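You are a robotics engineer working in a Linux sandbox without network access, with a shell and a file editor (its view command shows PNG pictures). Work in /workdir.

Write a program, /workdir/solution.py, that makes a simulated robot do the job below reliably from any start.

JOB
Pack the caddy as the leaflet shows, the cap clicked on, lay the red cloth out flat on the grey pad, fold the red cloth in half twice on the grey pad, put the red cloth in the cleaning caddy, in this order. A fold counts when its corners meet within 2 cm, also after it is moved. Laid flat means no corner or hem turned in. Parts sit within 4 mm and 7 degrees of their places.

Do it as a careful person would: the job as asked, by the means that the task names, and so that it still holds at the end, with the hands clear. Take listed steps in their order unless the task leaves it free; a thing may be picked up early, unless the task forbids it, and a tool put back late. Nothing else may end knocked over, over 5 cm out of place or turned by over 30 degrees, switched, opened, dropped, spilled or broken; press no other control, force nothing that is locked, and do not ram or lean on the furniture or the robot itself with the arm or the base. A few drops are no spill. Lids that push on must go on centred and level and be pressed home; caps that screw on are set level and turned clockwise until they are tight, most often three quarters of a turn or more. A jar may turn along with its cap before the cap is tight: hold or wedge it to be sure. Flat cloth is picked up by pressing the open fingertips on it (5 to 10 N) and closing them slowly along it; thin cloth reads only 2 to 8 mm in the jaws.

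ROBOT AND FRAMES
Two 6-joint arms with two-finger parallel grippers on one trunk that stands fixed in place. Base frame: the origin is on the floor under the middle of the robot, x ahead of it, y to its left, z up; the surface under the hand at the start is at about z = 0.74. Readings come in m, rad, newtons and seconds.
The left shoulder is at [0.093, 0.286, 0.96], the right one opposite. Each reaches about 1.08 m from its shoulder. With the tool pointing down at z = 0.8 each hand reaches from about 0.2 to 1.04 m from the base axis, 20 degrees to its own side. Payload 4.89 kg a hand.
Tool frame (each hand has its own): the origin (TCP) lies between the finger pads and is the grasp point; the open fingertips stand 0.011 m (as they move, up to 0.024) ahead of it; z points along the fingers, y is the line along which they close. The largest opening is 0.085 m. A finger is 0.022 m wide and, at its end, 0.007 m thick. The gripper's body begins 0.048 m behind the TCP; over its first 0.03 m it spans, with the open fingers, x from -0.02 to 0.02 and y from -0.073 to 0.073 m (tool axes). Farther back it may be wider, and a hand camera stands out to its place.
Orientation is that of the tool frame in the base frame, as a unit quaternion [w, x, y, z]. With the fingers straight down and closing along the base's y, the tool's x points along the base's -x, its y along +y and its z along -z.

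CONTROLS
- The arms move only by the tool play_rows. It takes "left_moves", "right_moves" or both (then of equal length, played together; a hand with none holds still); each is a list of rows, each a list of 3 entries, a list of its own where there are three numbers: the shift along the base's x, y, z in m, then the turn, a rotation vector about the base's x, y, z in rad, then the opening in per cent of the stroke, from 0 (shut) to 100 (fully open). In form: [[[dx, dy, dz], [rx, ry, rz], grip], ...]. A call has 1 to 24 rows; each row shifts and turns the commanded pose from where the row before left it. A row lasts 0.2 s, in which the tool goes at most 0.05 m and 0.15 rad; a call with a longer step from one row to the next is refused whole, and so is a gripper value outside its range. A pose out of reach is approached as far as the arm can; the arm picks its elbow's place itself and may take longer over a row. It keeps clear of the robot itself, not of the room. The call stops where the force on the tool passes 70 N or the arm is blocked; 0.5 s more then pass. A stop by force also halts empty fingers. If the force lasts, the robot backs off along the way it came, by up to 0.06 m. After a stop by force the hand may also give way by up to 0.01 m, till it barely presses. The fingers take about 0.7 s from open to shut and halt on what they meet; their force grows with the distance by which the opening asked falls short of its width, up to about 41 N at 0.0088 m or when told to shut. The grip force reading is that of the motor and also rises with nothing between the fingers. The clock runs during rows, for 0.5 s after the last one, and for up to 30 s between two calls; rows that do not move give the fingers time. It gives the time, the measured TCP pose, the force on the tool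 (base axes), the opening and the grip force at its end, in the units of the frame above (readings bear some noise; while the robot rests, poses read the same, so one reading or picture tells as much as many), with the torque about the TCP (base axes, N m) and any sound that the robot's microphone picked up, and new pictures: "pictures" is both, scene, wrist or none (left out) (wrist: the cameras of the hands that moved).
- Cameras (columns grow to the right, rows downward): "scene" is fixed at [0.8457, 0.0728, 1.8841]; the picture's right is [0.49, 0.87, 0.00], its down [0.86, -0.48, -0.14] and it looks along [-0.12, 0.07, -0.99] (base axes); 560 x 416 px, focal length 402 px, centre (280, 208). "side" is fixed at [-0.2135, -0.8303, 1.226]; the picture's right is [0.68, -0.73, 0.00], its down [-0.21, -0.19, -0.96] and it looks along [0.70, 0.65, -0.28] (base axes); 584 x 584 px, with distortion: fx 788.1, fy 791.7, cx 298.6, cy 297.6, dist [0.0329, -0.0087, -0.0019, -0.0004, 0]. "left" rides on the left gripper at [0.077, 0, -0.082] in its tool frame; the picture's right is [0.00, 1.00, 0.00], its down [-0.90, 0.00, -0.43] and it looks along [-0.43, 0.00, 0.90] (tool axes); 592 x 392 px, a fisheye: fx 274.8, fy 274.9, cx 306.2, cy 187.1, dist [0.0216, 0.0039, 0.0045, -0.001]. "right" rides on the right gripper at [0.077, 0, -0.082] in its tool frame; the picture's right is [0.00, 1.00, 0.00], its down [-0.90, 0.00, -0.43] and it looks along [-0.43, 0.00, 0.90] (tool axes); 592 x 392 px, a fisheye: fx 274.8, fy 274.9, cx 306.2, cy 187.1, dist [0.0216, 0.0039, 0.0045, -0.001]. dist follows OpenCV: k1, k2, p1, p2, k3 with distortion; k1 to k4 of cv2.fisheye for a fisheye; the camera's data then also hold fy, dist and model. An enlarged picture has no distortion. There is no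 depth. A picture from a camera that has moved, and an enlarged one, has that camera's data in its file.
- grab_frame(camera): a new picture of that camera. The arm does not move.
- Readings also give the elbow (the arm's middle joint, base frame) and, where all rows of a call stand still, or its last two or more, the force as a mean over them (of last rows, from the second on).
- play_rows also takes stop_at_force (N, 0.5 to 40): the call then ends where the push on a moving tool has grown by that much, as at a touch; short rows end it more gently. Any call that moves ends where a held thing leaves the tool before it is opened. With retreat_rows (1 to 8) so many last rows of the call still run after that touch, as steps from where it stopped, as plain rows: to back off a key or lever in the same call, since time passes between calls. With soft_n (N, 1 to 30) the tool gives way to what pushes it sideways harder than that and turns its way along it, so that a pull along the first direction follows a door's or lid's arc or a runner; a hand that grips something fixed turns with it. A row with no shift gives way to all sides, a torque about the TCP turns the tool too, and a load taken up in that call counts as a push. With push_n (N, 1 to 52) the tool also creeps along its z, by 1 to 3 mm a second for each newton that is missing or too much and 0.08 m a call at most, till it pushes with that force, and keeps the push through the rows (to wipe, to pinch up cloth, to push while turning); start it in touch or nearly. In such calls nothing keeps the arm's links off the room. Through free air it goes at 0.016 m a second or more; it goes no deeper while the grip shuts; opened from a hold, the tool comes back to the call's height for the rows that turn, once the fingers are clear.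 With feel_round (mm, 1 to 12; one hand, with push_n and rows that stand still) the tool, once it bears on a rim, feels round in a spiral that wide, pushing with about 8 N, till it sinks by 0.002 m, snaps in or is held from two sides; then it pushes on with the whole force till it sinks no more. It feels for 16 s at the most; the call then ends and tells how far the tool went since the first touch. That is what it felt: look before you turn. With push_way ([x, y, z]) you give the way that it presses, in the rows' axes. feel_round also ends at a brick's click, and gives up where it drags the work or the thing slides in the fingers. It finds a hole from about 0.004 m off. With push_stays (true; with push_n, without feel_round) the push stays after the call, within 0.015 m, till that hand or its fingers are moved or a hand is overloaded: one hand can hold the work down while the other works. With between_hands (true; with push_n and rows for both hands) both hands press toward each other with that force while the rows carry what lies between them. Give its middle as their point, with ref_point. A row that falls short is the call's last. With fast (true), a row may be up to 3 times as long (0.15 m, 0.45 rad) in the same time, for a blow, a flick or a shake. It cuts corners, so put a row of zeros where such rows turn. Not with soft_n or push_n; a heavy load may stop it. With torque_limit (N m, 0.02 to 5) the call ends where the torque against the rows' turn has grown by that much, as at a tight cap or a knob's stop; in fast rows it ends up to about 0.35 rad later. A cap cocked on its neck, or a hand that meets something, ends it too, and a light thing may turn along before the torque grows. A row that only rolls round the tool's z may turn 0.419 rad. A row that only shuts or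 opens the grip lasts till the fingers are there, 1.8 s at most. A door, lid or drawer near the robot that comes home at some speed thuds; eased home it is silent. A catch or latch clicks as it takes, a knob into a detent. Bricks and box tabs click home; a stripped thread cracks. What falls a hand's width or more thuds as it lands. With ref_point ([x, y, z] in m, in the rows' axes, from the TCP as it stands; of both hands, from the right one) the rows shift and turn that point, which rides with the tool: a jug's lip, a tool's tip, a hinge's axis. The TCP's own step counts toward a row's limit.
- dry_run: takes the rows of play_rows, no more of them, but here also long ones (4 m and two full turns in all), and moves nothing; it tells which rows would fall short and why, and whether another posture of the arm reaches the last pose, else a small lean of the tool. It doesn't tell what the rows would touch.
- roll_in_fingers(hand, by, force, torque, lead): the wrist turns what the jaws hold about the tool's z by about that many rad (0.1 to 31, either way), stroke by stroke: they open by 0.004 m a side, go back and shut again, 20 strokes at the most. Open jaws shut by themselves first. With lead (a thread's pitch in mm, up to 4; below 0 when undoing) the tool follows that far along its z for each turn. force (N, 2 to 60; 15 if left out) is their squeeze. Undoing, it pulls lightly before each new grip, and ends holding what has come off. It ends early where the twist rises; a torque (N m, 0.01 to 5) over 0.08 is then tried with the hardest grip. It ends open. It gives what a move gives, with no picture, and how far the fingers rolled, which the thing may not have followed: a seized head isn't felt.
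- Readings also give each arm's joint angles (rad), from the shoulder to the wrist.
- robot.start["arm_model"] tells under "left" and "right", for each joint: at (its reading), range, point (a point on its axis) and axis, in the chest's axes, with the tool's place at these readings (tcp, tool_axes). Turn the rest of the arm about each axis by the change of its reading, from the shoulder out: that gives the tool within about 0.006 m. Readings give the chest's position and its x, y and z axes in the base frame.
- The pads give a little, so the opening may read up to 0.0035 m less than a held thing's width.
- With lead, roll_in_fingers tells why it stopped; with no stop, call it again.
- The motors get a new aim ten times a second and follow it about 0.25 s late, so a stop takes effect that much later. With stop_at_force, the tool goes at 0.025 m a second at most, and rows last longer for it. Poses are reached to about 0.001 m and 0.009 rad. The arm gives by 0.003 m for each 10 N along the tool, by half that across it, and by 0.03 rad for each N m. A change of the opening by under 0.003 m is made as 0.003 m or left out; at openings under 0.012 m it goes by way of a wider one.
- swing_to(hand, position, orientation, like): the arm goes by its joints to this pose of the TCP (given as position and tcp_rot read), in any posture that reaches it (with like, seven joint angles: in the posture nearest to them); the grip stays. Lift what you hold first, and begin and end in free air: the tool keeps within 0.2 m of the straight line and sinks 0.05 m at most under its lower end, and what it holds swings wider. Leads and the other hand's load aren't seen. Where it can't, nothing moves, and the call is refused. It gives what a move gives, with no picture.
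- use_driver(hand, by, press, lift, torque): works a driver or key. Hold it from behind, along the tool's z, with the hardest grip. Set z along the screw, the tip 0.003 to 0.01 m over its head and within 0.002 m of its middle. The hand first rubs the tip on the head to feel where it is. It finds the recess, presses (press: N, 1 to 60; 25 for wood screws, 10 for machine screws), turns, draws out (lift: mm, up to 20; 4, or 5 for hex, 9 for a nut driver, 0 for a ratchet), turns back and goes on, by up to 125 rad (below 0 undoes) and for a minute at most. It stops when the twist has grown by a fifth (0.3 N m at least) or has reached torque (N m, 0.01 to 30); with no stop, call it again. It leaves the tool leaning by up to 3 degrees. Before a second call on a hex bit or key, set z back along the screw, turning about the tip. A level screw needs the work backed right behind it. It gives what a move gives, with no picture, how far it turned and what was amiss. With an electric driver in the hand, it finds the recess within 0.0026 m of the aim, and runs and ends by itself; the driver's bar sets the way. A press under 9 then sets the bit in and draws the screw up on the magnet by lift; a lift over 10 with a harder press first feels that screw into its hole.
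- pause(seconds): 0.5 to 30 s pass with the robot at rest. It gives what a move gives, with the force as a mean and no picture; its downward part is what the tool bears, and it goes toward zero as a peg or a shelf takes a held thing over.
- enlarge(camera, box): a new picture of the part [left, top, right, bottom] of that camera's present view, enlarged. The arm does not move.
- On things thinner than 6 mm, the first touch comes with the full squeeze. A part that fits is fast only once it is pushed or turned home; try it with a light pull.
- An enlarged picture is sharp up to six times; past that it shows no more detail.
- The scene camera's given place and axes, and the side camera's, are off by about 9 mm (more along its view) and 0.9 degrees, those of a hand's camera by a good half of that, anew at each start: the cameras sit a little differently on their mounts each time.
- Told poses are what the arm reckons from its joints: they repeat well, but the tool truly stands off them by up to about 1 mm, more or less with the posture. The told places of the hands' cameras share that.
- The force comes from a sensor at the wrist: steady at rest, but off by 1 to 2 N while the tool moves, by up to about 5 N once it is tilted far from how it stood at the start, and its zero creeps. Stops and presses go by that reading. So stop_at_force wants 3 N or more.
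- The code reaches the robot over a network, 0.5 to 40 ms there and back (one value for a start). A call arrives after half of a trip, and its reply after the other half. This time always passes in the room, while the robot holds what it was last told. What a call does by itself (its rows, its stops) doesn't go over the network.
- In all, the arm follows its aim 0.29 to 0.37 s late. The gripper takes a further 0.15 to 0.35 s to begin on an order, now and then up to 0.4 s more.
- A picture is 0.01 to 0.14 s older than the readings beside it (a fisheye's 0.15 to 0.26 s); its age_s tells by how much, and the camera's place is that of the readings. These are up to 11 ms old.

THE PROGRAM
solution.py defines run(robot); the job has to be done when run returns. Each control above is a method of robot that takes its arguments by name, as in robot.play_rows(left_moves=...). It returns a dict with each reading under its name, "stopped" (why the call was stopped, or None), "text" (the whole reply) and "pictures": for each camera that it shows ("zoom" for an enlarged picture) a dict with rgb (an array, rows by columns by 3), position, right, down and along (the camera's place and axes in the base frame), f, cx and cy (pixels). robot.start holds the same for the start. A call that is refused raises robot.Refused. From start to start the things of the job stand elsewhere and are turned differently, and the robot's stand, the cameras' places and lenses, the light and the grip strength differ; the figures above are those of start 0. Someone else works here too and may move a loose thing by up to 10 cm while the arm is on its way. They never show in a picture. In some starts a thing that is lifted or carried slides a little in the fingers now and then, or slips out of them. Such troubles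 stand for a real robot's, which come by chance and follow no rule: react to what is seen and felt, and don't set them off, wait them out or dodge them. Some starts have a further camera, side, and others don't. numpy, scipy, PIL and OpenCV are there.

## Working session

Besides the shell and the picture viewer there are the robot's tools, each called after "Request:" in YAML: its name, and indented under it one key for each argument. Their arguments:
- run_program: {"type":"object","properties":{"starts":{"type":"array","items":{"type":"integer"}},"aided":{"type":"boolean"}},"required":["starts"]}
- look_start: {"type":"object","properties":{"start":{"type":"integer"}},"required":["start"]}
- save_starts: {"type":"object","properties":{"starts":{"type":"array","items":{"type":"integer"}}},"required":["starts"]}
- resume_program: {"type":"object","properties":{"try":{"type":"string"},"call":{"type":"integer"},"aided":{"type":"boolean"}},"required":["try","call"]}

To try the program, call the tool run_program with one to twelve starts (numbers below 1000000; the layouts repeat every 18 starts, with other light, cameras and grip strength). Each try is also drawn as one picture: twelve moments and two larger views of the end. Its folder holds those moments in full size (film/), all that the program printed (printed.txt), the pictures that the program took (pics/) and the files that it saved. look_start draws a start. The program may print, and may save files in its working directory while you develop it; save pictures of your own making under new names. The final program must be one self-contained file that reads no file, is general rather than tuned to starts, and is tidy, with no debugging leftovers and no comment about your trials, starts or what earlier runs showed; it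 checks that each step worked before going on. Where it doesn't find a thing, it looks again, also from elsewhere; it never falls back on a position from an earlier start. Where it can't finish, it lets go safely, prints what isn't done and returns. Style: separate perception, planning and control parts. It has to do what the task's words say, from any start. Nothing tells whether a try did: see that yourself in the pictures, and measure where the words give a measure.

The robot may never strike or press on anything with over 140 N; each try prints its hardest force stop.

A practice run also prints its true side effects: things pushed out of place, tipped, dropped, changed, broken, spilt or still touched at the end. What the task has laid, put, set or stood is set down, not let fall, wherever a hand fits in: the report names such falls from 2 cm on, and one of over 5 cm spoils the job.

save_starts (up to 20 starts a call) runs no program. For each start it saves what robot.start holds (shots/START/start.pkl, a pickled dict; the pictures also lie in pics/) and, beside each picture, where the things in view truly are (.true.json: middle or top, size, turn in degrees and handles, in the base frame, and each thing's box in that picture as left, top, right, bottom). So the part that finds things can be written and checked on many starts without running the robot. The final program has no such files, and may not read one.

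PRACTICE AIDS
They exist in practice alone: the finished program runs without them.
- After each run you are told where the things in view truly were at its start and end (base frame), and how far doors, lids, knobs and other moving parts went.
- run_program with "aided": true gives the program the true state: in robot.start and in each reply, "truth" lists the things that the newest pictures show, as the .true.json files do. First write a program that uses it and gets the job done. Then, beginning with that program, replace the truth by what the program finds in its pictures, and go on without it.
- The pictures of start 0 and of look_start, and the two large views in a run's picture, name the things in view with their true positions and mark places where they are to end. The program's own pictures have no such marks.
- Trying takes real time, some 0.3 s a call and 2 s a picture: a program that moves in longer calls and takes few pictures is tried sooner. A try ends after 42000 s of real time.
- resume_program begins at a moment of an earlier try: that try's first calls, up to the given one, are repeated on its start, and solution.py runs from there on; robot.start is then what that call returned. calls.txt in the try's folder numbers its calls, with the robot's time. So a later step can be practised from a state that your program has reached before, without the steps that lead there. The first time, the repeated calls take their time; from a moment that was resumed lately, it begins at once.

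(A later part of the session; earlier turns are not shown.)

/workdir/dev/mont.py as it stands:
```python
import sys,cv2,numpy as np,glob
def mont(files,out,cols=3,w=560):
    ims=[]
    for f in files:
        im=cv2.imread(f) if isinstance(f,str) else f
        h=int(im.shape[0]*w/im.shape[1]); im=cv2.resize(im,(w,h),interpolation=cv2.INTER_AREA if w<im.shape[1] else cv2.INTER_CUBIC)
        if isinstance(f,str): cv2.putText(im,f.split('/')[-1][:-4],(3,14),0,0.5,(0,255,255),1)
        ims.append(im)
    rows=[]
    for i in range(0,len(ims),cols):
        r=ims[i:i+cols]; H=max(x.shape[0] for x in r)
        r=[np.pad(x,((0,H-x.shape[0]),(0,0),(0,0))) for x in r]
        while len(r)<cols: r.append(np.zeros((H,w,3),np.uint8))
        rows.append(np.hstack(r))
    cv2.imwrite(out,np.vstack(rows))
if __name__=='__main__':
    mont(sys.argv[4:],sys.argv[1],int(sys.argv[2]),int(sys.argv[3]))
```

View /workdir/v/a.png

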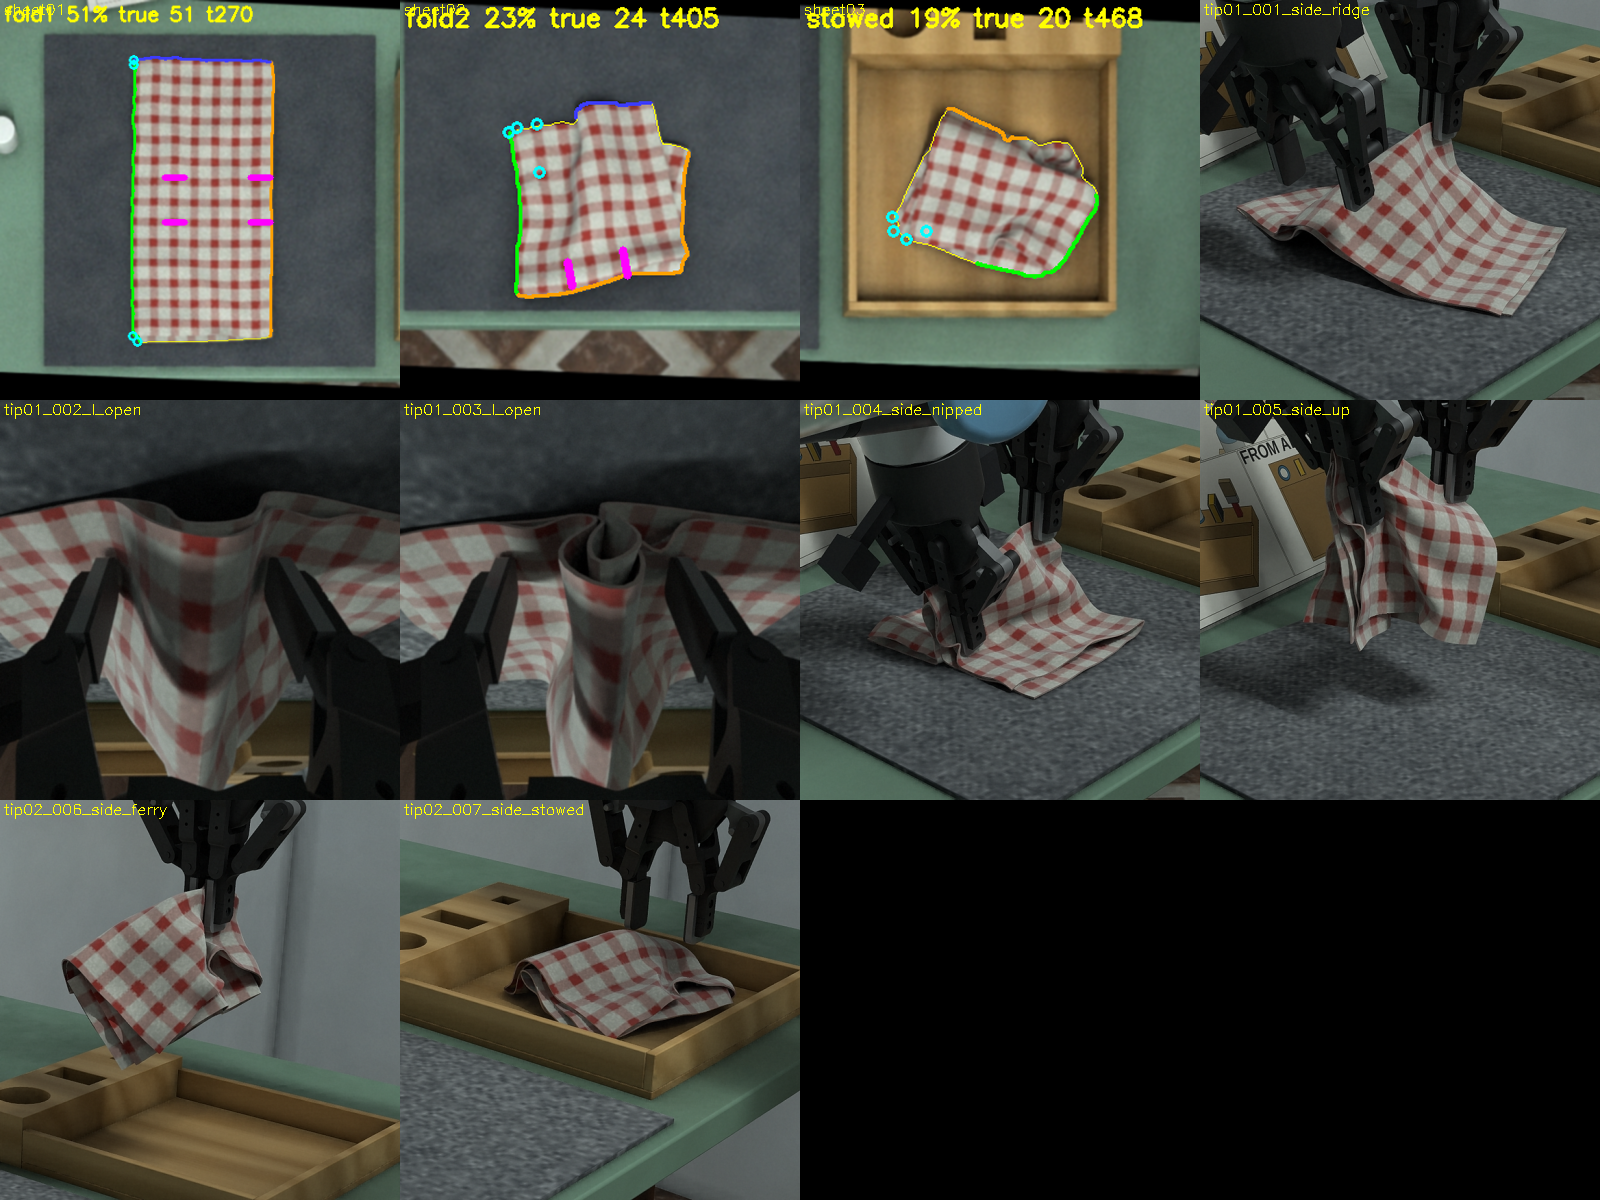

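```bash
cd /workdir; grep '^    t' runs/029_start5/log.txt | cut -c1-190; nproc; uptime
```

```text
    t276.3 18  l [ 0.8307 -0.0036  0.8256] gap 60.5 gf 0 F [-0.5  0.3  0.3]  
    t281.2 17  r [ 0.8296 -0.1425  0.8109] gap 42.5 gf 0 F [-0.3 -0.3 -1. ]  
    t284.2 4 {'stop_at_force': 5.0} r [ 0.8297 -0.1415  0.7716] gap 42.5 gf 0 F [ 1.  -0.1 -0.4]  
    t286.1 6 {'push_n': 7.0} r [ 0.8301 -0.1415  0.7681] gap 42.5 gf 1 F [-1.5 -0.8  5.9]  
    t294.5 13  r [ 0.8301 -0.1412  0.7704] gap 4.8 gf 9 F [0.7 0.  4.8]  
    t295.9 4  r [ 0.8297 -0.1421  0.7844] gap 4.4 gf 8 F [-0.1 -0.5 -1.2]  
    t298.1 8  r [ 0.8298 -0.1294  0.8408] gap 4.4 gf 8 F [-0.2  0.  -0.5]  
    t300.5 3  l [ 0.8289 -0.0434  0.804 ] gap 60.5 gf 0 F [-0.2  0.9  1.1]  
    t302.3 3 {'stop_at_force': 4.0} l [ 0.8291 -0.0436  0.7741] gap 60.5 gf 0 F [-0.2  0.2  1.4]  
    t341.2 13  l [ 0.8302 -0.0434  0.7787] gap 3.5 gf 28 F [-0.3  0.4  1.2]  
    t342.9 2  l [ 0.8288 -0.0444  0.8007] gap 60.5 gf 0 F [-0.2 -0.3  0. ]  
    t344.7 4 {'stop_at_force': 4.0} l [ 0.8298 -0.0437  0.7692] gap 60.5 gf 0 F [-0.1  0.1  1. ]  
    t378.8 13  l [ 0.8298 -0.0432  0.7747] gap 4.0 gf 32 F [-0.5  0.8  2.6]  
    t382.3 9  l [ 0.8297 -0.0475  0.8406] gap 4.0 gf 31 F [-0.2 -1.3 -1.4] r [ 0.8296 -0.1417  0.8416] gap 4.4 gf 8 F [0.5 0.8 1.6]  
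    t384.5 8  l [ 0.8296 -0.0423  0.9163] gap 4.0 gf 30 F [-0.1 -2.3 -1.7] r [ 0.8297 -0.1422  0.9156] gap 4.4 gf 8 F [0.1 1.4 0.9]  
    t390.8 23  l [ 0.7568 -0.0388  0.7773] gap 4.0 gf 31 F [ 1.8 -0.7  4.2] r [ 0.756  -0.1404  0.774 ] gap 4.4 gf 8 F [0.5 0.5 2. ]  
    t393.2 1  l [ 0.757  -0.0386  0.7754] gap 22.0 gf 0 F [ 0.2 -0.3  1.1] r [ 0.756  -0.1404  0.7739] gap 22.4 gf 0 F [0.5 0.6 3.2]  
    t395.1 6  l [ 0.7123 -0.0401  0.7759] gap 22.0 gf 0 F [ 0.3 -0.8  1. ] r [ 0.7117 -0.14    0.7748] gap 22.4 gf 0 F [ 0.8 -0.1  1.2]  
    t396.1 1  l [ 0.7122 -0.0406  0.8153] gap 22.0 gf 0 F [ 0.3 -0.1  0.3] r [ 0.7118 -0.1395  0.8138] gap 22.4 gf 0 F [ 0.4 -0.3 -0.6]  
    t399.9 15  r [ 0.4492 -0.4998  1.0494] gap 22.4 gf 0 F [ 0.5 -0.9 -0.2]  
    t403.9 17  l [0.4498 0.4999 1.0496] gap 22.0 gf 0 F [ 0.7 -0.8  0. ]  
    t409.5 15  r [ 0.6865 -0.0735  0.8076] gap 42.5 gf 0 F [ 0.  -1.   0.2]  
    t411.6 4 {'stop_at_force': 5.0} r [ 0.6868 -0.0729  0.7721] gap 42.5 gf 0 F [ 0.3 -0.3  0.4]  
    t413.4 6 {'push_n': 7.0} r [ 0.6873 -0.0728  0.7696] gap 42.5 gf 1 F [-0.8 -1.4  7.2]  
    t417.6 13  r [ 0.6879 -0.0731  0.7714] gap 2.0 gf 41 F [ 0.9 -1.9  5.9]  
    t419.0 4  r [ 0.6868 -0.073   0.7861] gap 2.0 gf 41 F [-0.1 -1.4 -0.8]  
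    t420.2 3  r [ 0.6879 -0.0732  0.8073] gap 47.5 gf 0 F [ 0.3 -1.  -0.2]  
    t422.3 4 {'stop_at_force': 5.0} r [ 0.6867 -0.0726  0.7709] gap 47.5 gf 0 F [ 0.1 -1.   0.9]  
    t424.1 6 {'push_n': 7.0} r [ 0.6868 -0.0724  0.7691] gap 48.0 gf 1 F [-0.5 -1.5  6.8]  
    t429.7 13  r [ 0.6873 -0.0714  0.7715] gap 3.3 gf 41 F [1.6 1.1 8.3]  
    t431.1 4  r [ 0.6864 -0.0722  0.7854] gap 2.9 gf 41 F [ 0.4  0.1 -0.6]  
    t433.0 3  r [ 0.6868 -0.0734  0.8058] gap 53.7 gf 0 F [-0.4 -0.9 -0.9]  
    t435.0 4 {'stop_at_force': 5.0} r [ 0.6871 -0.0723  0.7703] gap 53.7 gf 0 F [ 0.8 -1.2  2.2]  
    t436.8 6 {'push_n': 7.0} r [ 0.6874 -0.0728  0.7682] gap 53.9 gf 2 F [ 0.  -1.9  6.7]  
    t438.6 6 {'push_n': 7.0} r [ 0.6874 -0.0728  0.7682] gap 53.9 gf 2 F [ 0.1 -1.5  7.1]  
    t443.9 13  r [ 0.6873 -0.0719  0.7725] gap 5.9 gf 33 F [0.7 0.5 8.3]  
    t445.3 4  r [ 0.6869 -0.0726  0.7864] gap 5.9 gf 32 F [ 0.5 -1.1  0. ]  
    t450.7 25  r [ 0.7696 -0.3241  0.9613] gap 5.5 gf 31 F [ 0.1 -0.8  0.2]  
    t451.5 25  r [ 0.7756 -0.3406  0.9624] gap 5.5 gf 31 F [ 0.  -0.2  0.3]  
    t457.2 20  r [ 0.7749 -0.4537  0.7803] gap 5.5 gf 32 F [-3.6  3.   8. ]  
    t461.3 8  r [ 0.7755 -0.4566  0.773 ] gap 42.5 gf 0 F [ 0.5 -0.3  4.2]  
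    t462.1 1  r [ 0.7747 -0.4544  0.8121] gap 42.5 gf 0 F [ 0.  -0.9 -0.1]  
    t466.8 15  r [ 0.45   -0.5012  1.0494] gap 42.5 gf 0 F [ 0.9 -0.4 -0.8]  
2
 19:24:45 up 16:59,  0 users,  load average: 0.02, 0.01, 0.00
```

```bash
cd /workdir; sed -n '128,175p' runs/029_start5/calls.txt | cut -c1-200
```

```text
128 270.4 s pause
129 270.4 s grab_frame
130 270.4 s grab_frame
131 270.4 s grab_frame
132 270.5 s grab_frame
133 271.0 s enlarge
134 271.1 s enlarge
135 276.3 s play_rows
136 281.2 s play_rows
137 284.2 s play_rows
138 286.1 s play_rows
139 294.5 s play_rows
140 295.9 s play_rows
141 298.1 s play_rows
142 299.1 s pause
143 299.1 s grab_frame
144 299.1 s enlarge
145 300.5 s play_rows
146 302.3 s play_rows
147 303.4 s pause
148 303.4 s enlarge
149 341.2 s play_rows
150 342.9 s play_rows
151 344.7 s play_rows
152 345.7 s pause
153 345.7 s enlarge
154 378.8 s play_rows
155 379.8 s pause
156 379.8 s enlarge
157 382.3 s play_rows
158 384.5 s play_rows
159 385.5 s pause
160 385.5 s enlarge
161 390.8 s play_rows
162 391.8 s pause
163 391.8 s grab_frame
164 393.2 s play_rows
165 395.1 s play_rows
166 396.1 s play_rows
167 399.9 s play_rows
168 403.9 s play_rows
169 404.9 s pause
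170 404.9 s grab_frame
171 405.4 s enlarge
172 405.5 s enlarge
173 409.5 s play_rows
174 411.6 s play_rows
175 413.4 s play_rows
```

```bash
cd /workdir/dev; cat t_heaps.py t_hem.py; head -5 t_cloth.py; ls ../runs | tr '\n' ' '
```

```text
from tools import *
out=[]
for s in range(18):
    T=json.load(open(glob.glob(f'/workdir/shots/{s}/pics/*scene.true.json')[0]))
    T=T if isinstance(T,list) else T.get('things',T)
    c=[t for t in T if t['name']=='red cloth']
    if not c: print(s,'hidden'); continue
    c=c[0]; oc=np.array(c['own_corners']); m=np.array(c['centre'])
    print(s,m,c['lies_open'],((oc-m)*1000).round().astype(int).tolist())
from tools import *
def rebuild(d):
    S=Sheet.__new__(Sheet); n=d['rgb'].shape[0]
    S.plan=Plan(np.array([*(d['origin']+(n-1)*0.0005),d['z']]),n*0.001,0.001); S.rgb=d['rgb'].astype(np.float32); S.seen=d['seen']; S.colours=Colours(S.rgb)
    S.mask=S.segment(); S.area=S.mask.sum()*1e-6
    contour=cv2.findContours(S.mask,cv2.RETR_EXTERNAL,cv2.CHAIN_APPROX_NONE)[0][0]
    S.outline=S.evenly(S.plan.point(contour[:,0])); return S
def picture(S,txt,crop=60):
    im=np.clip(S.rgb*200/np.percentile(S.rgb[S.mask>0],95),0,255).astype(np.uint8).copy(); H=S.hems()
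    for e,col in zip(H,[(0,255,0),(255,255,0),(60,60,255),(255,0,255),(255,0,255)]):
        cv2.polylines(im,[S.plan.cell(e.line).round().astype(np.int32)],False,col,2)
    im=np.ascontiguousarray(im.transpose(1,0,2)[::-1,::-1][crop:-crop,crop:-crop]); cv2.putText(im,txt+' '+' '.join('%.0f/%.0f'%(1000*e.length,1000*e.merit) for e in H[:3]),(5,20),0,0.5,(255,255,0),2); return im
if __name__=='__main__':
    D=pickle.load(open('t/sheets0.pkl','rb'))
    show([picture(rebuild(D[i][2]),str(i)) for i in (0,1,2,4,5,6,10,24,25,26,27,12,13,14,16,17,19,20,21,22)],5,340)
from t_hem import *
import time,lib
D=pickle.load(open('t/sheets0.pkl','rb'))
def moved(S,shift):
    S=copy.copy(S); S.plan=copy.copy(S.plan); S.plan.origin=S.plan.origin+shift[:2]; S.outline=S.outline+at_height(shift,0); return S
002_start1 003_start1 004_start1 005_start0 005_start3 005_start4 005_start9 006_start0 007_start0 008_start1 008_start11 008_start18 008_start22 008_start35 008_start5 009_start0 009_start1 009_start2 009_start3 010_start0 010_start10 010_start11 010_start12 010_start13 010_start3 010_start4 010_start5 010_start6 010_start7 010_start8 010_start9 011_start13 012_start13 013_start12 013_start13 013_start3 013_start4 013_start8 013_start9 014_start13 015_start13 016_start13 017_start13 018_start13 019_start13 020_start13 021_start13 022_start13 023_start13 024_start13 025_start13 026_start0 026_start10 026_start3 026_start4 026_start5 026_start8 027_start0 027_start10 027_start3 027_start4 027_start5 027_start8 028_start5 029_start5 
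```

```bash
cd /workdir/dev; cat src/57_grasps.py; grep -n "def spot_leaflet" -A32 src/30_fixtures.py; grep -n "def spot_heap" -A28 src/*.py | cut -d- -f3- ; grep -v '^    t' ../runs/013_start12/log.txt | cut -c1-170 | sed -n '1,60p'
```

```text
# ======================================================================================
# Planning: grasps, and the moves that take a part to its seat
# ======================================================================================

STAND_OFF = 0.07
CAMERA_AXIS = unit([-0.43, 0.0, 0.9])


def backed_off(tool, distance):
    return tool.shifted(-distance * tool.R[:, 2])


class Grasp:
    """Where the tool is in a part's frame; depth is how far the fingertips pass the grip point."""

    def __init__(self, tool, width, squeeze, depth):
        self.tool, self.width, self.depth = tool, width, depth
        self.opening, self.closing = min(width + 0.02, STROKE), width - squeeze
        side, tip = width / 2 + 0.007, finger_reach(width)
        self.fingertips = np.array(brick((-0.011, 0.011), (-side, side), (tip,)))

    @classmethod
    def all_of(cls, part):
        grasps, shape = [], Boxes(part.boxes(Pose(np.zeros(3))))
        for point, axis, width, squeeze in part.grips:
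            for angle, depth in itertools.product(np.radians(np.arange(0, 360, 10)),
                                                  (0.019, 0.013, 0.008, 0.003, -0.001)):
                along = turn(angle * np.array(axis)) @ -UP
                tool = Pose(np.array(point) - along * (finger_reach(width) - depth),
                            np.column_stack([np.cross(axis, along), axis, along]))
                grasp = cls(tool, width, squeeze, depth)
                if shape.gap(placed_balls(tool, grasp.opening)) > 0.003:
                    grasps.append(grasp)
        return grasps


class Transfer:
    """One hand takes a part from one pose to another; each is the twin that the grasp refers to."""

    def __init__(self, hand, grasp, source, target, cost):
        self.hand, self.grasp, self.source, self.target, self.cost = hand, grasp, source, target, cost


class PartPlanner:
    """Finds the hands and grasps that take one part to its seat, by way of the pad if need be."""

    def __init__(self, part, arms, room):
        self.part, self.arms, self.room = part, arms, room
        self.grasps = Grasp.all_of(part)

    def cost(self, arm, grasp, tool, hard, soft):
        """How awkward it is to hold the part with the tool at this pose; None where it cannot be."""
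        if tool.R[2, 2] > -0.3 or abs(tool.R[2, 1]) > 0.14 or not arm.reaches(tool):
            return None
        spare, roll, _ = arm.posture(tool)
        if abs(roll) > arm.roll_limit - 0.25:
            return None
        tips = tool.apply(grasp.fingertips)
        ground = (tips[:, 2] - self.room.level_at(tips)).min()
        if ground < 0.0015 or not (arm.reaches(backed_off(tool, STAND_OFF), 0.008)
                                   and arm.reaches(tool.raised(0.072), 0.006)):
            return None
        balls = arm.balls(tool, grasp.opening)
        body = balls[(balls[:, :3] - tool.p) @ tool.R[:, 2] < -0.02]
        swept = np.vstack([balls, placed_balls(backed_off(tool, 0.035), grasp.opening),
                           placed_balls(backed_off(tool, STAND_OFF), grasp.opening)])
        free = min(hard.gap(swept), (body[:, 2] - body[:, 3]).min() - self.room.pad.p[2])
        if free < 0.003:
            return None
        slant = math.acos(-tool.R[2] @ CAMERA_AXIS)
        return (0.5 * math.acos(-tool.R[2, 2]) ** 2 + 0.25 * slant ** 2 + 0.03 * roll ** 2
                + 60 * max(0.02 - free, 0) + 30 * max(0.035 - spare, 0)
                + 10 * np.clip(0.01 - soft.gap(swept), 0, 0.04)
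                + 30 * (0.019 - grasp.depth) + 60 * max(0.004 - ground, 0) + 3 * abs(tool.R[2, 1]))

    def holds(self, pose):
        """For each hand and grasp that can hold the part at this pose: the cost and the best twin."""
        hard = Boxes(self.room.boxes(without=self.part, cloth=False))
        soft = Boxes([self.room.heap] if self.room.heap else [])
        options = {}
        for hand, arm in self.arms.items():
            if np.linalg.norm(pose.p - arm.base) > 1.16:
                continue
            for twin in (Pose(pose.p, pose.R @ t) for t in self.part.twins):
                for grasp in self.grasps:
                    cost = self.cost(arm, grasp, twin @ grasp.tool, hard, soft)
                    if cost is not None and cost < options.get((hand, grasp), (np.inf,))[0]:
                        options[hand, grasp] = (cost, twin)
        return options

    def relay_point(self):
        """A free place on the pad that both hands reach."""
        boxes = Boxes(self.room.boxes(without=self.part))
        points = self.room.pad.apply(brick(np.arange(-0.1, 0.11, 0.02), np.arange(-0.1, 0.11, 0.02), (0,)))
        farthest = np.max([np.linalg.norm(points - arm.base, axis=1) for arm in self.arms.values()], axis=0)
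        return points[np.argmin(farthest - 3 * np.minimum(boxes.distances(points + 0.02 * UP), 0.11))]

    def first_transfer(self, pose):
        """The first move of the cheapest sequence from this pose to the seat."""
        places = [pose, self.room.seat(self.part)]
        options = [self.holds(p) for p in places]
        point = self.relay_point()
        for number, rest in enumerate([None] + self.part.rests[:2]):
            if rest is not None:
                alike = self.part.round and rest[2, 2] > 0.9
                stops = [self.part.resting(turn(UP * yaw) @ rest, point, point[2])
                         for yaw in ([0.0] if alike else np.radians(np.arange(0, 360, 30)))]
                options += [self.holds(stop) for stop in stops]
            transfer, total = self.cheapest(options)
            if transfer and (number or total < 4.5):
                return transfer
        raise Trouble("no hand can take the %s where it is" % self.part.name)

    @staticmethod
    def cheapest(options):
        """Shortest way from the first place to the second: its first move, and its cost."""
        def link(a, b):
            key = min(a.keys() & b.keys(), key=lambda k: a[k][0] + b[k][0], default=None)
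            return key and Transfer(*key, a[key][1], b[key][1], 2.0 + a[key][0] + b[key][0])

        queue, done, order = [(0.0, 0, 0, None)], set(), itertools.count(1)
        while queue:
            total, _, place, first = heapq.heappop(queue)
            if place == 1:
                return first, total
            if place not in done:
                done.add(place)
                for other in set(range(len(options))) - done:
                    move = link(options[place], options[other])
                    if move:
                        heapq.heappush(queue, (total + move.cost, next(order), other, first or move))
        return None, np.inf

    def resting_place(self, hand, grasp):
        """Where on the pad this hand can set the part down, as it holds it."""
        point, options = self.relay_point(), []
        hard = Boxes(self.room.boxes(without=self.part, cloth=False))
        for (number, rest), twin, yaw in itertools.product(
                enumerate(self.part.rests), self.part.twins, np.radians(np.arange(0, 360, 30))):
            pose = self.part.resting(turn(UP * yaw) @ rest @ twin, point, point[2] + 0.002)
            cost = self.cost(self.arms[hand], grasp, pose @ grasp.tool, hard, Boxes([]))
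            if cost is not None:
                options.append((cost + number, pose.raised(-0.002)))
        if not options:
            raise Trouble("there is no place to set the %s down" % self.part.name)
        return min(options, key=lambda option: option[0])[1]
129:def spot_leaflet(view, pad):
130-    """A box round the leaflet, which leans back from its lower edge behind the pad."""
131-    plan = Plan(pad.apply([0.3, 0.0, -Pad.THICKNESS]), (0.4, 1.1), 0.004)
132-    colours = Colours(plan.picture(view))
133-    white = colours.grey & (colours.level > 1.45 * np.median(colours.level[colours.green]))
134-    white = cv2.morphologyEx(white.astype(np.uint8), cv2.MORPH_CLOSE, np.ones((3, 3)))
135-    labels, count = ndimage.label(white)
136-    sizes = np.bincount(labels.ravel(), minlength=2)[1:]
137-    foot, yaw, width = pad.apply([Pad.SIDE / 2, 0.0, 0.0]), 0.0, 0.7
138-    if count and sizes.max() * plan.step ** 2 > 0.01:
139-        sheet = labels == 1 + sizes.argmax()
140-        rows = np.flatnonzero(sheet.any(1))
141-        front = plan.point(np.column_stack([sheet[rows].argmax(1), rows]))
142-        best = 0
143-        for angle in np.radians(np.arange(-35, 36, 1.0)):
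144-            depth = front @ heading(angle)
145-            near = depth < np.sort(depth)[4] + 0.007
146-            if near.sum() > max(best, 40):
147-                best, side = near.sum(), front[near] @ heading(angle + math.pi / 2)
148-                foot = (np.sort(depth)[4] * heading(angle)
149-                        + (side.min() + side.max()) / 2 * heading(angle + math.pi / 2))
150-                yaw, width = angle, np.ptp(side) + 0.02
151-    leaning = Pose(at_height(foot, plan.z), turn(UP * yaw) @ turn([0.0, 0.55, 0.0]))
152-    return Box(leaning @ Pose([0.05, 0.0, 0.16]), (0.1, width, 0.38))
153-
154-
155-def spot_table(view, table):
156-    """The outline of the green table, as far as the view shows it."""
157-    plan = Plan(at_height(WORK_AREA[0], table), WORK_AREA[1], 0.005)
158-    green = Colours(plan.picture(view)).green & plan.seen(view)
159-    green = cv2.morphologyEx(green.astype(np.uint8), cv2.MORPH_OPEN, np.ones((5, 5)))
160-    labels, _ = ndimage.label(green)
161-    large = np.flatnonzero(np.bincount(labels.ravel()) * plan.step ** 2 > 0.02)
src/30_fixtures.py:169:def spot_heap(view, table, outline):
    """A box round the cloth, however it lies."""
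    plan = Plan(at_height(WORK_AREA[0], table + 0.015), WORK_AREA[1], 0.005)
    pink = Colours(plan.picture(view)).rosy & plan.seen(view) & within(outline, plan.points, -0.01)
    labels, _ = ndimage.label(cv2.morphologyEx(pink.astype(np.uint8), cv2.MORPH_CLOSE, np.ones((7, 7))))
    sizes = np.bincount(labels.ravel(), minlength=2)[1:]
    if sizes.max() * plan.step ** 2 < 0.003:
        return None
    cells = np.argwhere(labels == 1 + sizes.argmax())[:, ::-1].astype(np.float32)
    middle, size, angle = cv2.minAreaRect(cells)
    return Box(Pose(at_height(plan.point(middle), table + 0.03), turn(UP * math.radians(angle))),
               np.append(np.array(size) * plan.step, 0.06))
calibrated [ 0.7796 -0.0334  0.7416] [0.92 0.95 0.97 0.95 0.92 0.6  0.92 0.97 0.98 0.96]
CHECKPOINT begin t 58.9 pics 12 real 82
  spot mister bottle scene 0.8 [0.9341 0.4104 0.8006]
  spot felt eraser scene 0.86 [0.9433 0.1951 0.7801]
  spot dusting brush scene 0.87 [0.6695 0.2205 0.7456]
  spot mister cap scene 0.95 [0.8539 0.2412 0.7536]
overview caddy err [ 0.7  0.8 -2.8] yaw 0.2/-90.0 heap (array([0.7589, 0.2549, 0.7676]), array([0.0422, 0.1108, 0.03  ])) 
    mister bottle err [-0.9  2.4 -2.4] tilt 0.0/0 
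    felt eraser err [-0.7  3.1 -1.9] tilt 0.0/0 
    dusting brush err [-0.5  1.5 -2.4] tilt 90.0/90 
    mister cap err [-1.1  2.2 -2.4] tilt 0.0/0
mister bottle left [0.9341 0.4104 0.8006] [0.6795 0.0063 0.8046] 2.3 0.042 0.019
  check mister bottle 0.94 err [-0.6  0.9 -2.4] tilt 0.0/0
  joint 2 err [-0.9  1.4 -2.4] tilt 0.0/0
  check mister bottle 0.9 err [-0.6  1.  -2.4] tilt 0.0/0
  joint 3 err [-0.7  1.2 -2.4] tilt 0.0/0
  held mister bottle err [-0.6  1.2 -2.4] tilt 0.4/0
mister bottle right [0.6795 0.0063 0.8046] [ 0.8754 -0.2758  0.8082] 2.3 0.042 0.019
  check mister bottle 0.94 err [-0.3  1.1 -2.4] tilt 0.0/0
  joint 1 err [-0.3  1.1 -2.4] tilt 0.0/0
  check mister bottle 0.91 err [-0.3  0.9 -2.4] tilt 0.0/0
  joint 2 err [-0.3  1.  -2.4] tilt 0.0/0
  held mister bottle err [-0.3  1.2 -2.4] tilt 0.2/0
TROUBLE stopped in row 10 (right hand): the held thing left the tool; the commanded pose is now the measured one
  spot mister bottle scene 0.76 [ 1.03   -0.0653  0.7586]
  spot felt eraser scene 0.86 [0.9433 0.195  0.7801]
  spot dusting brush scene 0.87 [0.6696 0.2204 0.7456]
  spot mister cap scene 0.72 [1.0665 0.1699 0.7521]
overview caddy err [ 0.7  0.7 -2.8] yaw 0.2/-90.0 heap (array([0.7591, 0.253 , 0.7676]), array([0.0422, 0.1083, 0.03  ])) 
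    mister bottle err [-0.   1.7 -2.4] tilt 90.0/90 
    felt eraser err [-0.7  3.  -1.9] tilt 0.0/0 
    dusting brush err [-0.4  1.4 -2.4] tilt 90.0/90 
    mister cap err [211.5 -69.1  -3.9] tilt 90.0/0
TROUBLE no hand can take the mister bottle where it is
  spot mister bottle scene 0.76 [ 1.03   -0.0653  0.7586]
  spot felt eraser scene 0.86 [0.9433 0.195  0.7801]
  spot dusting brush scene 0.88 [0.6696 0.2207 0.7456]
  spot mister cap scene 0.93 [0.854  0.2411 0.7536]
overview caddy err [ 0.7  0.7 -2.8] yaw 0.2/-90.0 heap (array([0.7592, 0.2527, 0.7676]), array([0.0422, 0.1086, 0.03  ])) 
    mister bottle err [-0.   1.7 -2.4] tilt 90.0/90 
    felt eraser err [-0.7  3.  -1.9] tilt 0.0/0 
    dusting brush err [-0.4  1.7 -2.4] tilt 90.0/90 
    mister cap err [-1.   2.1 -2.4] tilt 0.0/0
TROUBLE no hand can take the mister bottle where it is
  spot mister bottle scene 0.75 [ 1.03   -0.0652  0.7586]
  spot felt eraser scene 0.87 [0.9433 0.1951 0.7801]
  spot dusting brush scene 0.87 [0.6696 0.2206 0.7456]
  spot mister cap scene 0.71 [1.0665 0.1698 0.7521]
overview caddy err [ 0.7  0.7 -2.7] yaw 0.2/-90.0 heap (array([0.7592, 0.2527, 0.7676]), array([0.0422, 0.1086, 0.03  ])) 
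    mister bottle err [-0.   1.8 -2.4] tilt 90.0/90 
    felt eraser err [-0.7  3.1 -1.9] tilt 0.0/0 
    dusting brush err [-0.4  1.6 -2.4] tilt 90.0/90 
    mister cap err [211.5 -69.2  -3.9] tilt 90.0/0
TROUBLE no hand can take the mister bottle where it is
  spot mister bottle scene 0.74 [ 1.029  -0.0653  0.7586]
  spot felt eraser scene 0.86 [0.9433 0.1951 0.7801]
  spot dusting brush scene 0.87 [0.6696 0.2203 0.7456]
  spot mister cap scene 0.93 [0.8539 0.2412 0.7536]
overview caddy err [ 0.7  0.7 -2.8] yaw 0.2/-90.0 heap (array([0.7592, 0.2527, 0.7676]), array([0.0422, 0.1086, 0.03  ])) 
    mister bottle err [-1.   1.7 -2.4] tilt 90.0/90 
```

```bash
cd /workdir/runs; for r in 026_start* 027_start*; do echo == $r; grep -A1 "^SHEET" $r/log.txt | grep -v '^--' | paste - - | sed -E 's/\[\[[^h]*\]\] hems [^t]*//; s/QUAD \[\[.*\]\]//; s/real [0-9]+//' | cut -c1-150 | tail -7; grep pairs $r/log.txt; done 2>/dev/null | head -120
```

```text
== 026_start0
SHEET 1 r0 area 0.203 true 0.21 t67 	   len [203. 108. 225. 106.] blunt [10. 35.  8. 52.] dents [33. 32. 40. 41.] bulge 13
SHEET 3 r1 area 0.341 true 0.35 t133 	   len [272. 110. 260. 158.] blunt [23. 17. 16. 62.] dents [22. 18. 49. 49.] bulge 27
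SHEET 5 r2 area 0.309 true 0.33 t192 	   len [339. 199. 347. 134.] blunt [43. 91. 11. 15.] dents [71. 71. 50. 48.] bulge 12
SHEET 7 r3 area 0.404 true 0.41 t249 	   len [353. 143. 220. 200.] blunt [ 7. 92.  3.  1.] dents [72. 56. 72. 13.] bulge 18
SHEET 9 r4 area 0.690 true 0.7 t301 	   len [243. 285. 214. 267.] blunt [ 1. 14.  7.  3.] dents [17. 29.  5. 18.] bulge 18
SHEET 11 r5 area 0.729 true 0.73 t354 	   len [280. 287. 197. 289.] blunt [ 7. 29.  7. 30.] dents [20. 20. 24. 24.] bulge 15
== 026_start10
SHEET 1 r0 area 0.242 true 0.24 t67 	   len [153. 183. 179. 189.] blunt [25. 27.  4. 36.] dents [24. 20. 15. 26.] bulge 4
SHEET 3 r1 area 0.651 true 0.65 t126 	   len [189. 288. 246. 268.] blunt [30.  1.  4. 36.] dents [25.  3. 23. 25.] bulge 13
SHEET 5 r2 area 0.900 true 0.91 t187 	   len [294. 248. 298. 286.] blunt [4. 4. 3. 9.] dents [ 3.  3. 10.  7.] bulge 29
SHEET 7 r3 area 0.865 true 0.86 t248 	   len [298. 262. 290. 257.] blunt [ 4.  3.  5. 13.] dents [ 3.  3.  9. 14.] bulge 4
SHEET 9 r4 area 0.795 true 0.79 t312 	   len [287. 240. 297. 238.] blunt [1. 1. 1. 4.] dents [ 8.  5.  3. 11.] bulge 18
SHEET 11 r5 area 0.720 true 0.71 t382 	   len [294. 229. 299. 199.] blunt [1. 1. 3. 3.] dents [13.  2.  2.  1.] bulge 9
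== 026_start3
SHEET 1 r0 area 0.229 true 0.24 t66 	   len [198. 149. 240. 134.] blunt [26. 15. 39. 24.] dents [25. 15. 34. 20.] bulge 6
SHEET 3 r1 area 0.696 true 0.69 t125 	   len [238. 284. 188. 284.] blunt [3. 8. 7. 4.] dents [6. 7. 5. 9.] bulge 24
SHEET 5 r2 area 0.721 true 0.72 t175 	   len [234. 293. 203. 280.] blunt [2. 9. 6. 2.] dents [6. 6. 5. 7.] bulge 18
SHEET 7 r3 area 0.704 true 0.71 t228 	   len [218. 264. 242. 272.] blunt [6. 4. 6. 2.] dents [ 8.  7.  5. 11.] bulge 22
SHEET 9 r4 area 0.737 true 0.74 t280 	   len [246. 286. 218. 275.] blunt [2. 0. 6. 1.] dents [11.  6.  4. 14.] bulge 10
SHEET 11 r5 area 0.738 true 0.73 t330 	   len [245. 281. 223. 281.] blunt [13.  1.  7.  1.] dents [10.  7.  6. 11.] bulge 14
== 026_start4
== 026_start5
SHEET 1 r0 area 0.231 true 0.24 t62 	   len [219. 127. 241. 101.] blunt [25. 23. 53. 19.] dents [19. 48. 50. 25.] bulge 17
SHEET 3 r1 area 0.644 true 0.64 t128 	   len [187. 293. 232. 254.] blunt [ 3.  4. 16. 14.] dents [ 3. 11. 11. 12.] bulge 22
SHEET 5 r2 area 0.766 true 0.76 t181 	   len [258. 297. 235. 277.] blunt [18.  3.  6. 40.] dents [14.  6. 40. 40.] bulge 3
SHEET 7 r3 area 0.806 true 0.8 t235 	   len [262. 282. 261. 283.] blunt [ 8. 13. 36. 26.] dents [17. 31. 31. 21.] bulge 2
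SHEET 9 r4 area 0.837 true 0.82 t291 	   len [269. 265. 264. 295.] blunt [11. 13. 17. 15.] dents [11. 13. 12. 10.] bulge 16
SHEET 11 r5 area 0.657 true 0.66 t347 	   len [203. 286. 214. 290.] blunt [12. 24.  2. 17.] dents [16. 15. 13. 13.] bulge 4
== 026_start8
SHEET 1 r0 area 0.241 true 0.25 t67 	   len [190. 142. 212. 143.] blunt [25. 23. 26. 27.] dents [20. 21. 25. 26.] bulge 6
SHEET 3 r1 area 0.735 true 0.74 t162 	   len [264. 209. 304. 314.] blunt [ 6. 34. 54. 28.] dents [27. 47. 47. 16.] bulge 14
SHEET 5 r2 area 0.839 true 0.84 t232 	   len [280. 261. 274. 277.] blunt [ 3.  1. 23.  2.] dents [ 4. 17. 16.  2.] bulge 9
SHEET 7 r3 area 0.864 true 0.86 t292 	   len [277. 278. 285. 270.] blunt [ 5.  1. 33. 12.] dents [ 5. 23. 23. 10.] bulge 6
SHEET 9 r4 area 0.897 true 0.9 t357 	   len [286. 271. 290. 277.] blunt [ 1. 12.  4. 12.] dents [11. 14.  9. 10.] bulge 7
SHEET 10 r5 area 0.450 true 0.45 t409 	   len [227. 212. 277. 227.] blunt [33. 45. 41.  3.] dents [42. 43. 20. 19.] bulge 10
== 027_start0
SHEET 1 r0 area 0.203 true 0.21 t68 	   len [213. 105. 222. 107.] blunt [11. 40.  6. 53.] dents [35. 34. 40. 41.] bulge 11
SHEET 3 r1 area 0.225 true 0.26 t130 	   len [177.  92. 297. 133.] blunt [28. 12.  9. 23.] dents [24. 13. 13. 25.] bulge 7
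SHEET 5 r2 area 0.562 true 0.57 t184 	   len [280. 269. 279. 134.] blunt [32. 20. 15. 16.] dents [22. 14. 21. 23.] bulge 10
SHEET 8 draped area 0.385 true 0.46 t236 	   len [111. 199. 304. 210.] blunt [26. 30. 16. 21.] dents [25. 25. 12. 23.] bulge 13
SHEET 9 r3 area 0.750 true 0.77 t266 	   len [259. 294. 275. 248.] blunt [ 8. 32. 67. 19.] dents [24. 39. 39. 17.] bulge 11
SHEET 12 draped area 0.582 true 0.64 t326 	   len [271. 195. 258. 201.] blunt [23. 15.  2.  1.] dents [24. 16.  1. 21.] bulge 14
SHEET 13 r4 area 0.902 true 0.9 t355 	   len [288. 298. 250. 299.] blunt [21.  7.  4.  1.] dents [16.  7.  3. 15.] bulge 3
== 027_start10
SHEET 1 r0 area 0.242 true 0.24 t69 	   len [153. 184. 179. 189.] blunt [25. 27.  5. 36.] dents [25. 20. 15. 26.] bulge 4
SHEET 3 r1 area 0.654 true 0.65 t132 	   len [149. 283. 289. 292.] blunt [ 3.  6.  5. 41.] dents [ 5.  6. 26. 25.] bulge 11
SHEET 6 draped area 0.710 true 0.76 t192 	   len [293. 213. 293. 209.] blunt [2. 3. 1. 0.] dents [3. 2. 0. 1.] bulge 2
SHEET 7 r2 area 1.005 true 0.99 t224 	   len [293. 297. 297. 297.] blunt [0. 3. 3. 1.] dents [3. 3. 2. 1.] bulge 2
SHEET 8 fold1 area 0.512 true 0.53 t275 	   len [296. 149. 303. 149.] blunt [0. 2. 2. 3.] dents [3. 2. 3. 3.] bulge 3
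SHEET 9 fold2 area 0.298 true 0.3 t334 	   len [150. 136. 198. 199.] blunt [ 2.  0.  5. 50.] dents [ 7.  4. 37. 38.] bulge 12
SHEET 11 stowed area 0.246 true 0.25 t369 	   len [132. 151. 134. 216.] blunt [24. 30.  8. 20.] dents [26. 25. 15. 16.] bulge 11
pairs 01 8 12 294 23 7 30 296 02 302 13 288
pairs 01 153 12 109 23 93 30 16 02 93 13 163
pairs 01 146 12 70 23 153 30 37 02 169 13 147
== 027_start3
SHEET 1 r0 area 0.229 true 0.24 t67 	   len [198. 149. 240. 133.] blunt [25. 15. 39. 24.] dents [25. 15. 34. 20.] bulge 5
SHEET 3 r1 area 0.666 true 0.68 t129 	   len [213. 256. 277. 258.] blunt [14.  9.  2. 44.] dents [16.  9. 26. 25.] bulge 14
SHEET 6 draped area 0.671 true 0.73 t185 	   len [227. 231. 289. 228.] blunt [0. 3. 1. 3.] dents [ 2.  2.  2. 10.] bulge 11
SHEET 7 r2 area 0.985 true 0.98 t217 	   len [296. 297. 286. 297.] blunt [6. 3. 4. 7.] dents [3. 3. 5. 6.] bulge 2
SHEET 8 fold1 area 0.510 true 0.52 t269 	   len [294. 148. 307. 150.] blunt [1. 1. 5. 7.] dents [3. 4. 6. 5.] bulge 3
SHEET 9 fold2 area 0.303 true 0.3 t326 	   len [200. 202. 148. 141.] blunt [ 5. 36.  8.  2.] dents [22. 23.  9.  4.] bulge 13
SHEET 11 stowed area 0.260 true 0.28 t359 	   len [239. 130. 217. 113.] blunt [22. 23. 33. 28.] dents [18. 27. 33. 20.] bulge 14
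pairs 01 31 12 280 23 16 30 286 02 299 13 267
pairs 01 113 12 78 23 55 30 6 02 59 13 113
pairs 01 156 12 10 23 139 30 56 02 162 13 132
== 027_start4
SHEET 1 r0 area 0.156 true 0.16 t66 	   len [212.  70. 223.  75.] blunt [28. 11.  1.  6.] dents [24. 11. 16. 24.] bulge 11
SHEET 3 r1 area 0.216 true 0.23 t130 	   len [228. 110. 269.  73.] blunt [ 2.  5. 15. 21.] dents [ 8.  8. 30. 24.] bulge 9
SHEET 5 r2 area 0.465 true 0.51 t185 	   len [259. 187. 268. 150.] blunt [46.  3.  6.  2.] dents [33. 21. 13. 32.] bulge 22
SHEET 6 r3 area 0.235 true 0.25 t248 	   len [238. 113. 256. 201.] blunt [ 13.  27.   4. 144.] dents [77. 18. 76. 69.] bulge 12
SHEET 8 r4 area 0.391 true 0.4 t299 	   len [229. 138. 331. 142.] blunt [ 1. 30. 26. 17.] dents [26. 30. 14. 10.] bulge 14
== 027_start5
SHEET 1 r0 area 0.231 true 0.24 t64 	   len [221. 126. 238. 100.] blunt [25. 24. 53. 19.] dents [19. 48. 51. 24.] bulge 17
SHEET 3 r1 area 0.523 true 0.53 t121 	   len [309. 229. 230. 163.] blunt [16. 15.  9. 40.] dents [12. 24. 35. 35.] bulge 6
SHEET 6 draped area 0.676 true 0.71 t179 	   len [290. 205. 289. 200.] blunt [2. 2. 0. 0.] dents [3. 3. 0. 1.] bulge 5
SHEET 7 r2 area 1.002 true 0.98 t210 	   len [291. 297. 297. 297.] blunt [2. 0. 1. 4.] dents [2. 2. 3. 3.] bulge 5
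SHEET 8 fold1 area 0.515 true 0.51 t270 	   len [148. 306. 149. 297.] blunt [2. 2. 9. 3.] dents [2. 6. 6. 2.] bulge 2
SHEET 9 fold2 area 0.279 true 0.29 t322 	   len [159. 189. 144. 151.] blunt [ 7. 38.  4. 10.] dents [29. 30.  7.  8.] bulge 6
SHEET 11 stowed area 0.214 true 0.23 t354 	   len [129. 144. 145. 146.] blunt [20.  4. 10. 20.] dents [16.  7. 15. 15.] bulge 8
pairs 01 296 12 8 23 297 30 5 02 302 13 291
pairs 01 5 12 36 23 29 30 52 02 39 13 48
pairs 01 41 12 35 23 6 30 70 02 72 13 35
== 027_start8
SHEET 1 r0 area 0.241 true 0.25 t67 	   len [191. 142. 212. 144.] blunt [25. 23. 26. 27.] dents [20. 21. 25. 25.] bulge 6
SHEET 3 r1 area 0.656 true 0.66 t131 	   len [235. 288. 244. 207.] blunt [10. 11.  5. 15.] dents [18. 10. 11. 15.] bulge 18
SHEET 6 draped area 0.669 true 0.72 t190 	   len [294. 198. 291. 200.] blunt [3. 4. 1. 1.] dents [3. 3. 0. 2.] bulge 2
SHEET 7 r2 area 1.010 true 1.0 t220 	   len [294. 299. 297. 298.] blunt [2. 3. 4. 3.] dents [2. 4. 3. 2.] bulge 2
SHEET 8 fold1 area 0.514 true 0.52 t271 	   len [148. 300. 150. 299.] blunt [0. 5. 3. 2.] dents [3. 4. 2. 1.] bulge 2
SHEET 9 fold2 area 0.262 true 0.26 t322 	   len [149. 153. 151. 151.] blunt [3. 1. 4. 4.] dents [2. 3. 3. 3.] bulge 2
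SHEET 11 stowed area 0.230 true 0.24 t356 	   len [149. 157. 134. 136.] blunt [ 1. 16.  6.  9.] dents [13. 12.  6. 11.] bulge 5
pairs 01 294 12 6 23 298 30 3 02 300 13 292
pairs 01 14 12 14 23 4 30 4 02 1 13 16
pairs 01 10 12 5 23 31 30 23 02 8 13 33
```

```bash
cd /workdir; python3 dev/mont.py v/a.png 4 420 runs/027_start3/sheet0[678].png runs/027_start3/sheet05.png runs/027_start8/sheet0[789].png runs/027_start8/sheet11.png; grep -A1 "SHEET [678]" runs/027_start3/log.txt | cut -c1-200; grep "CORNERS" runs/027_start3/log.txt
```

```text
SHEET 6 draped area 0.671 true 0.73 [[587, 111, 683], [826, 103, 745], [831, -108, 752], [579, -174, 702]] hems ['248/236', '231/217', '215/169', '125/112'] t185 real 635
  QUAD [[822, -123], [828, 105], [597, 113], [599, -175]] len [227. 231. 289. 228.] blunt [0. 3. 1. 3.] dents [ 2.  2.  2. 10.] bulge 11
--
SHEET 7 r2 area 0.985 true 0.98 [[635, 87, 746], [927, 76, 745], [921, -216, 744], [632, -193, 757]] hems ['296/283', '281/277', '295/276', '293/271'] t217 real 734
  QUAD [[926, -220], [931, 76], [635, 90], [630, -196]] len [296. 297. 286. 297.] blunt [6. 3. 4. 7.] dents [3. 3. 5. 6.] bulge 2
--
SHEET 8 fold1 area 0.510 true 0.52 [[709, 122, 748], [733, 102, 745], [714, -177, 749], [712, -164, 758]] hems ['296/281', '306/271', '148/137', '91/63'] t269 real 916
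  QUAD [[859, -171], [856, 122], [708, 128], [709, -179]] len [294. 148. 307. 150.] blunt [1. 1. 5. 7.] dents [3. 4. 6. 5.] bulge 3
  CORNERS down t256 0.5 [[709, 122, 749], [733, 101, 745], [714, -177, 749], [713, -164, 758]]
  CORNERS down t310 0.29 [[707, 45, 748], [813, 86, 745], [764, 26, 745], [711, 38, 745]]
```

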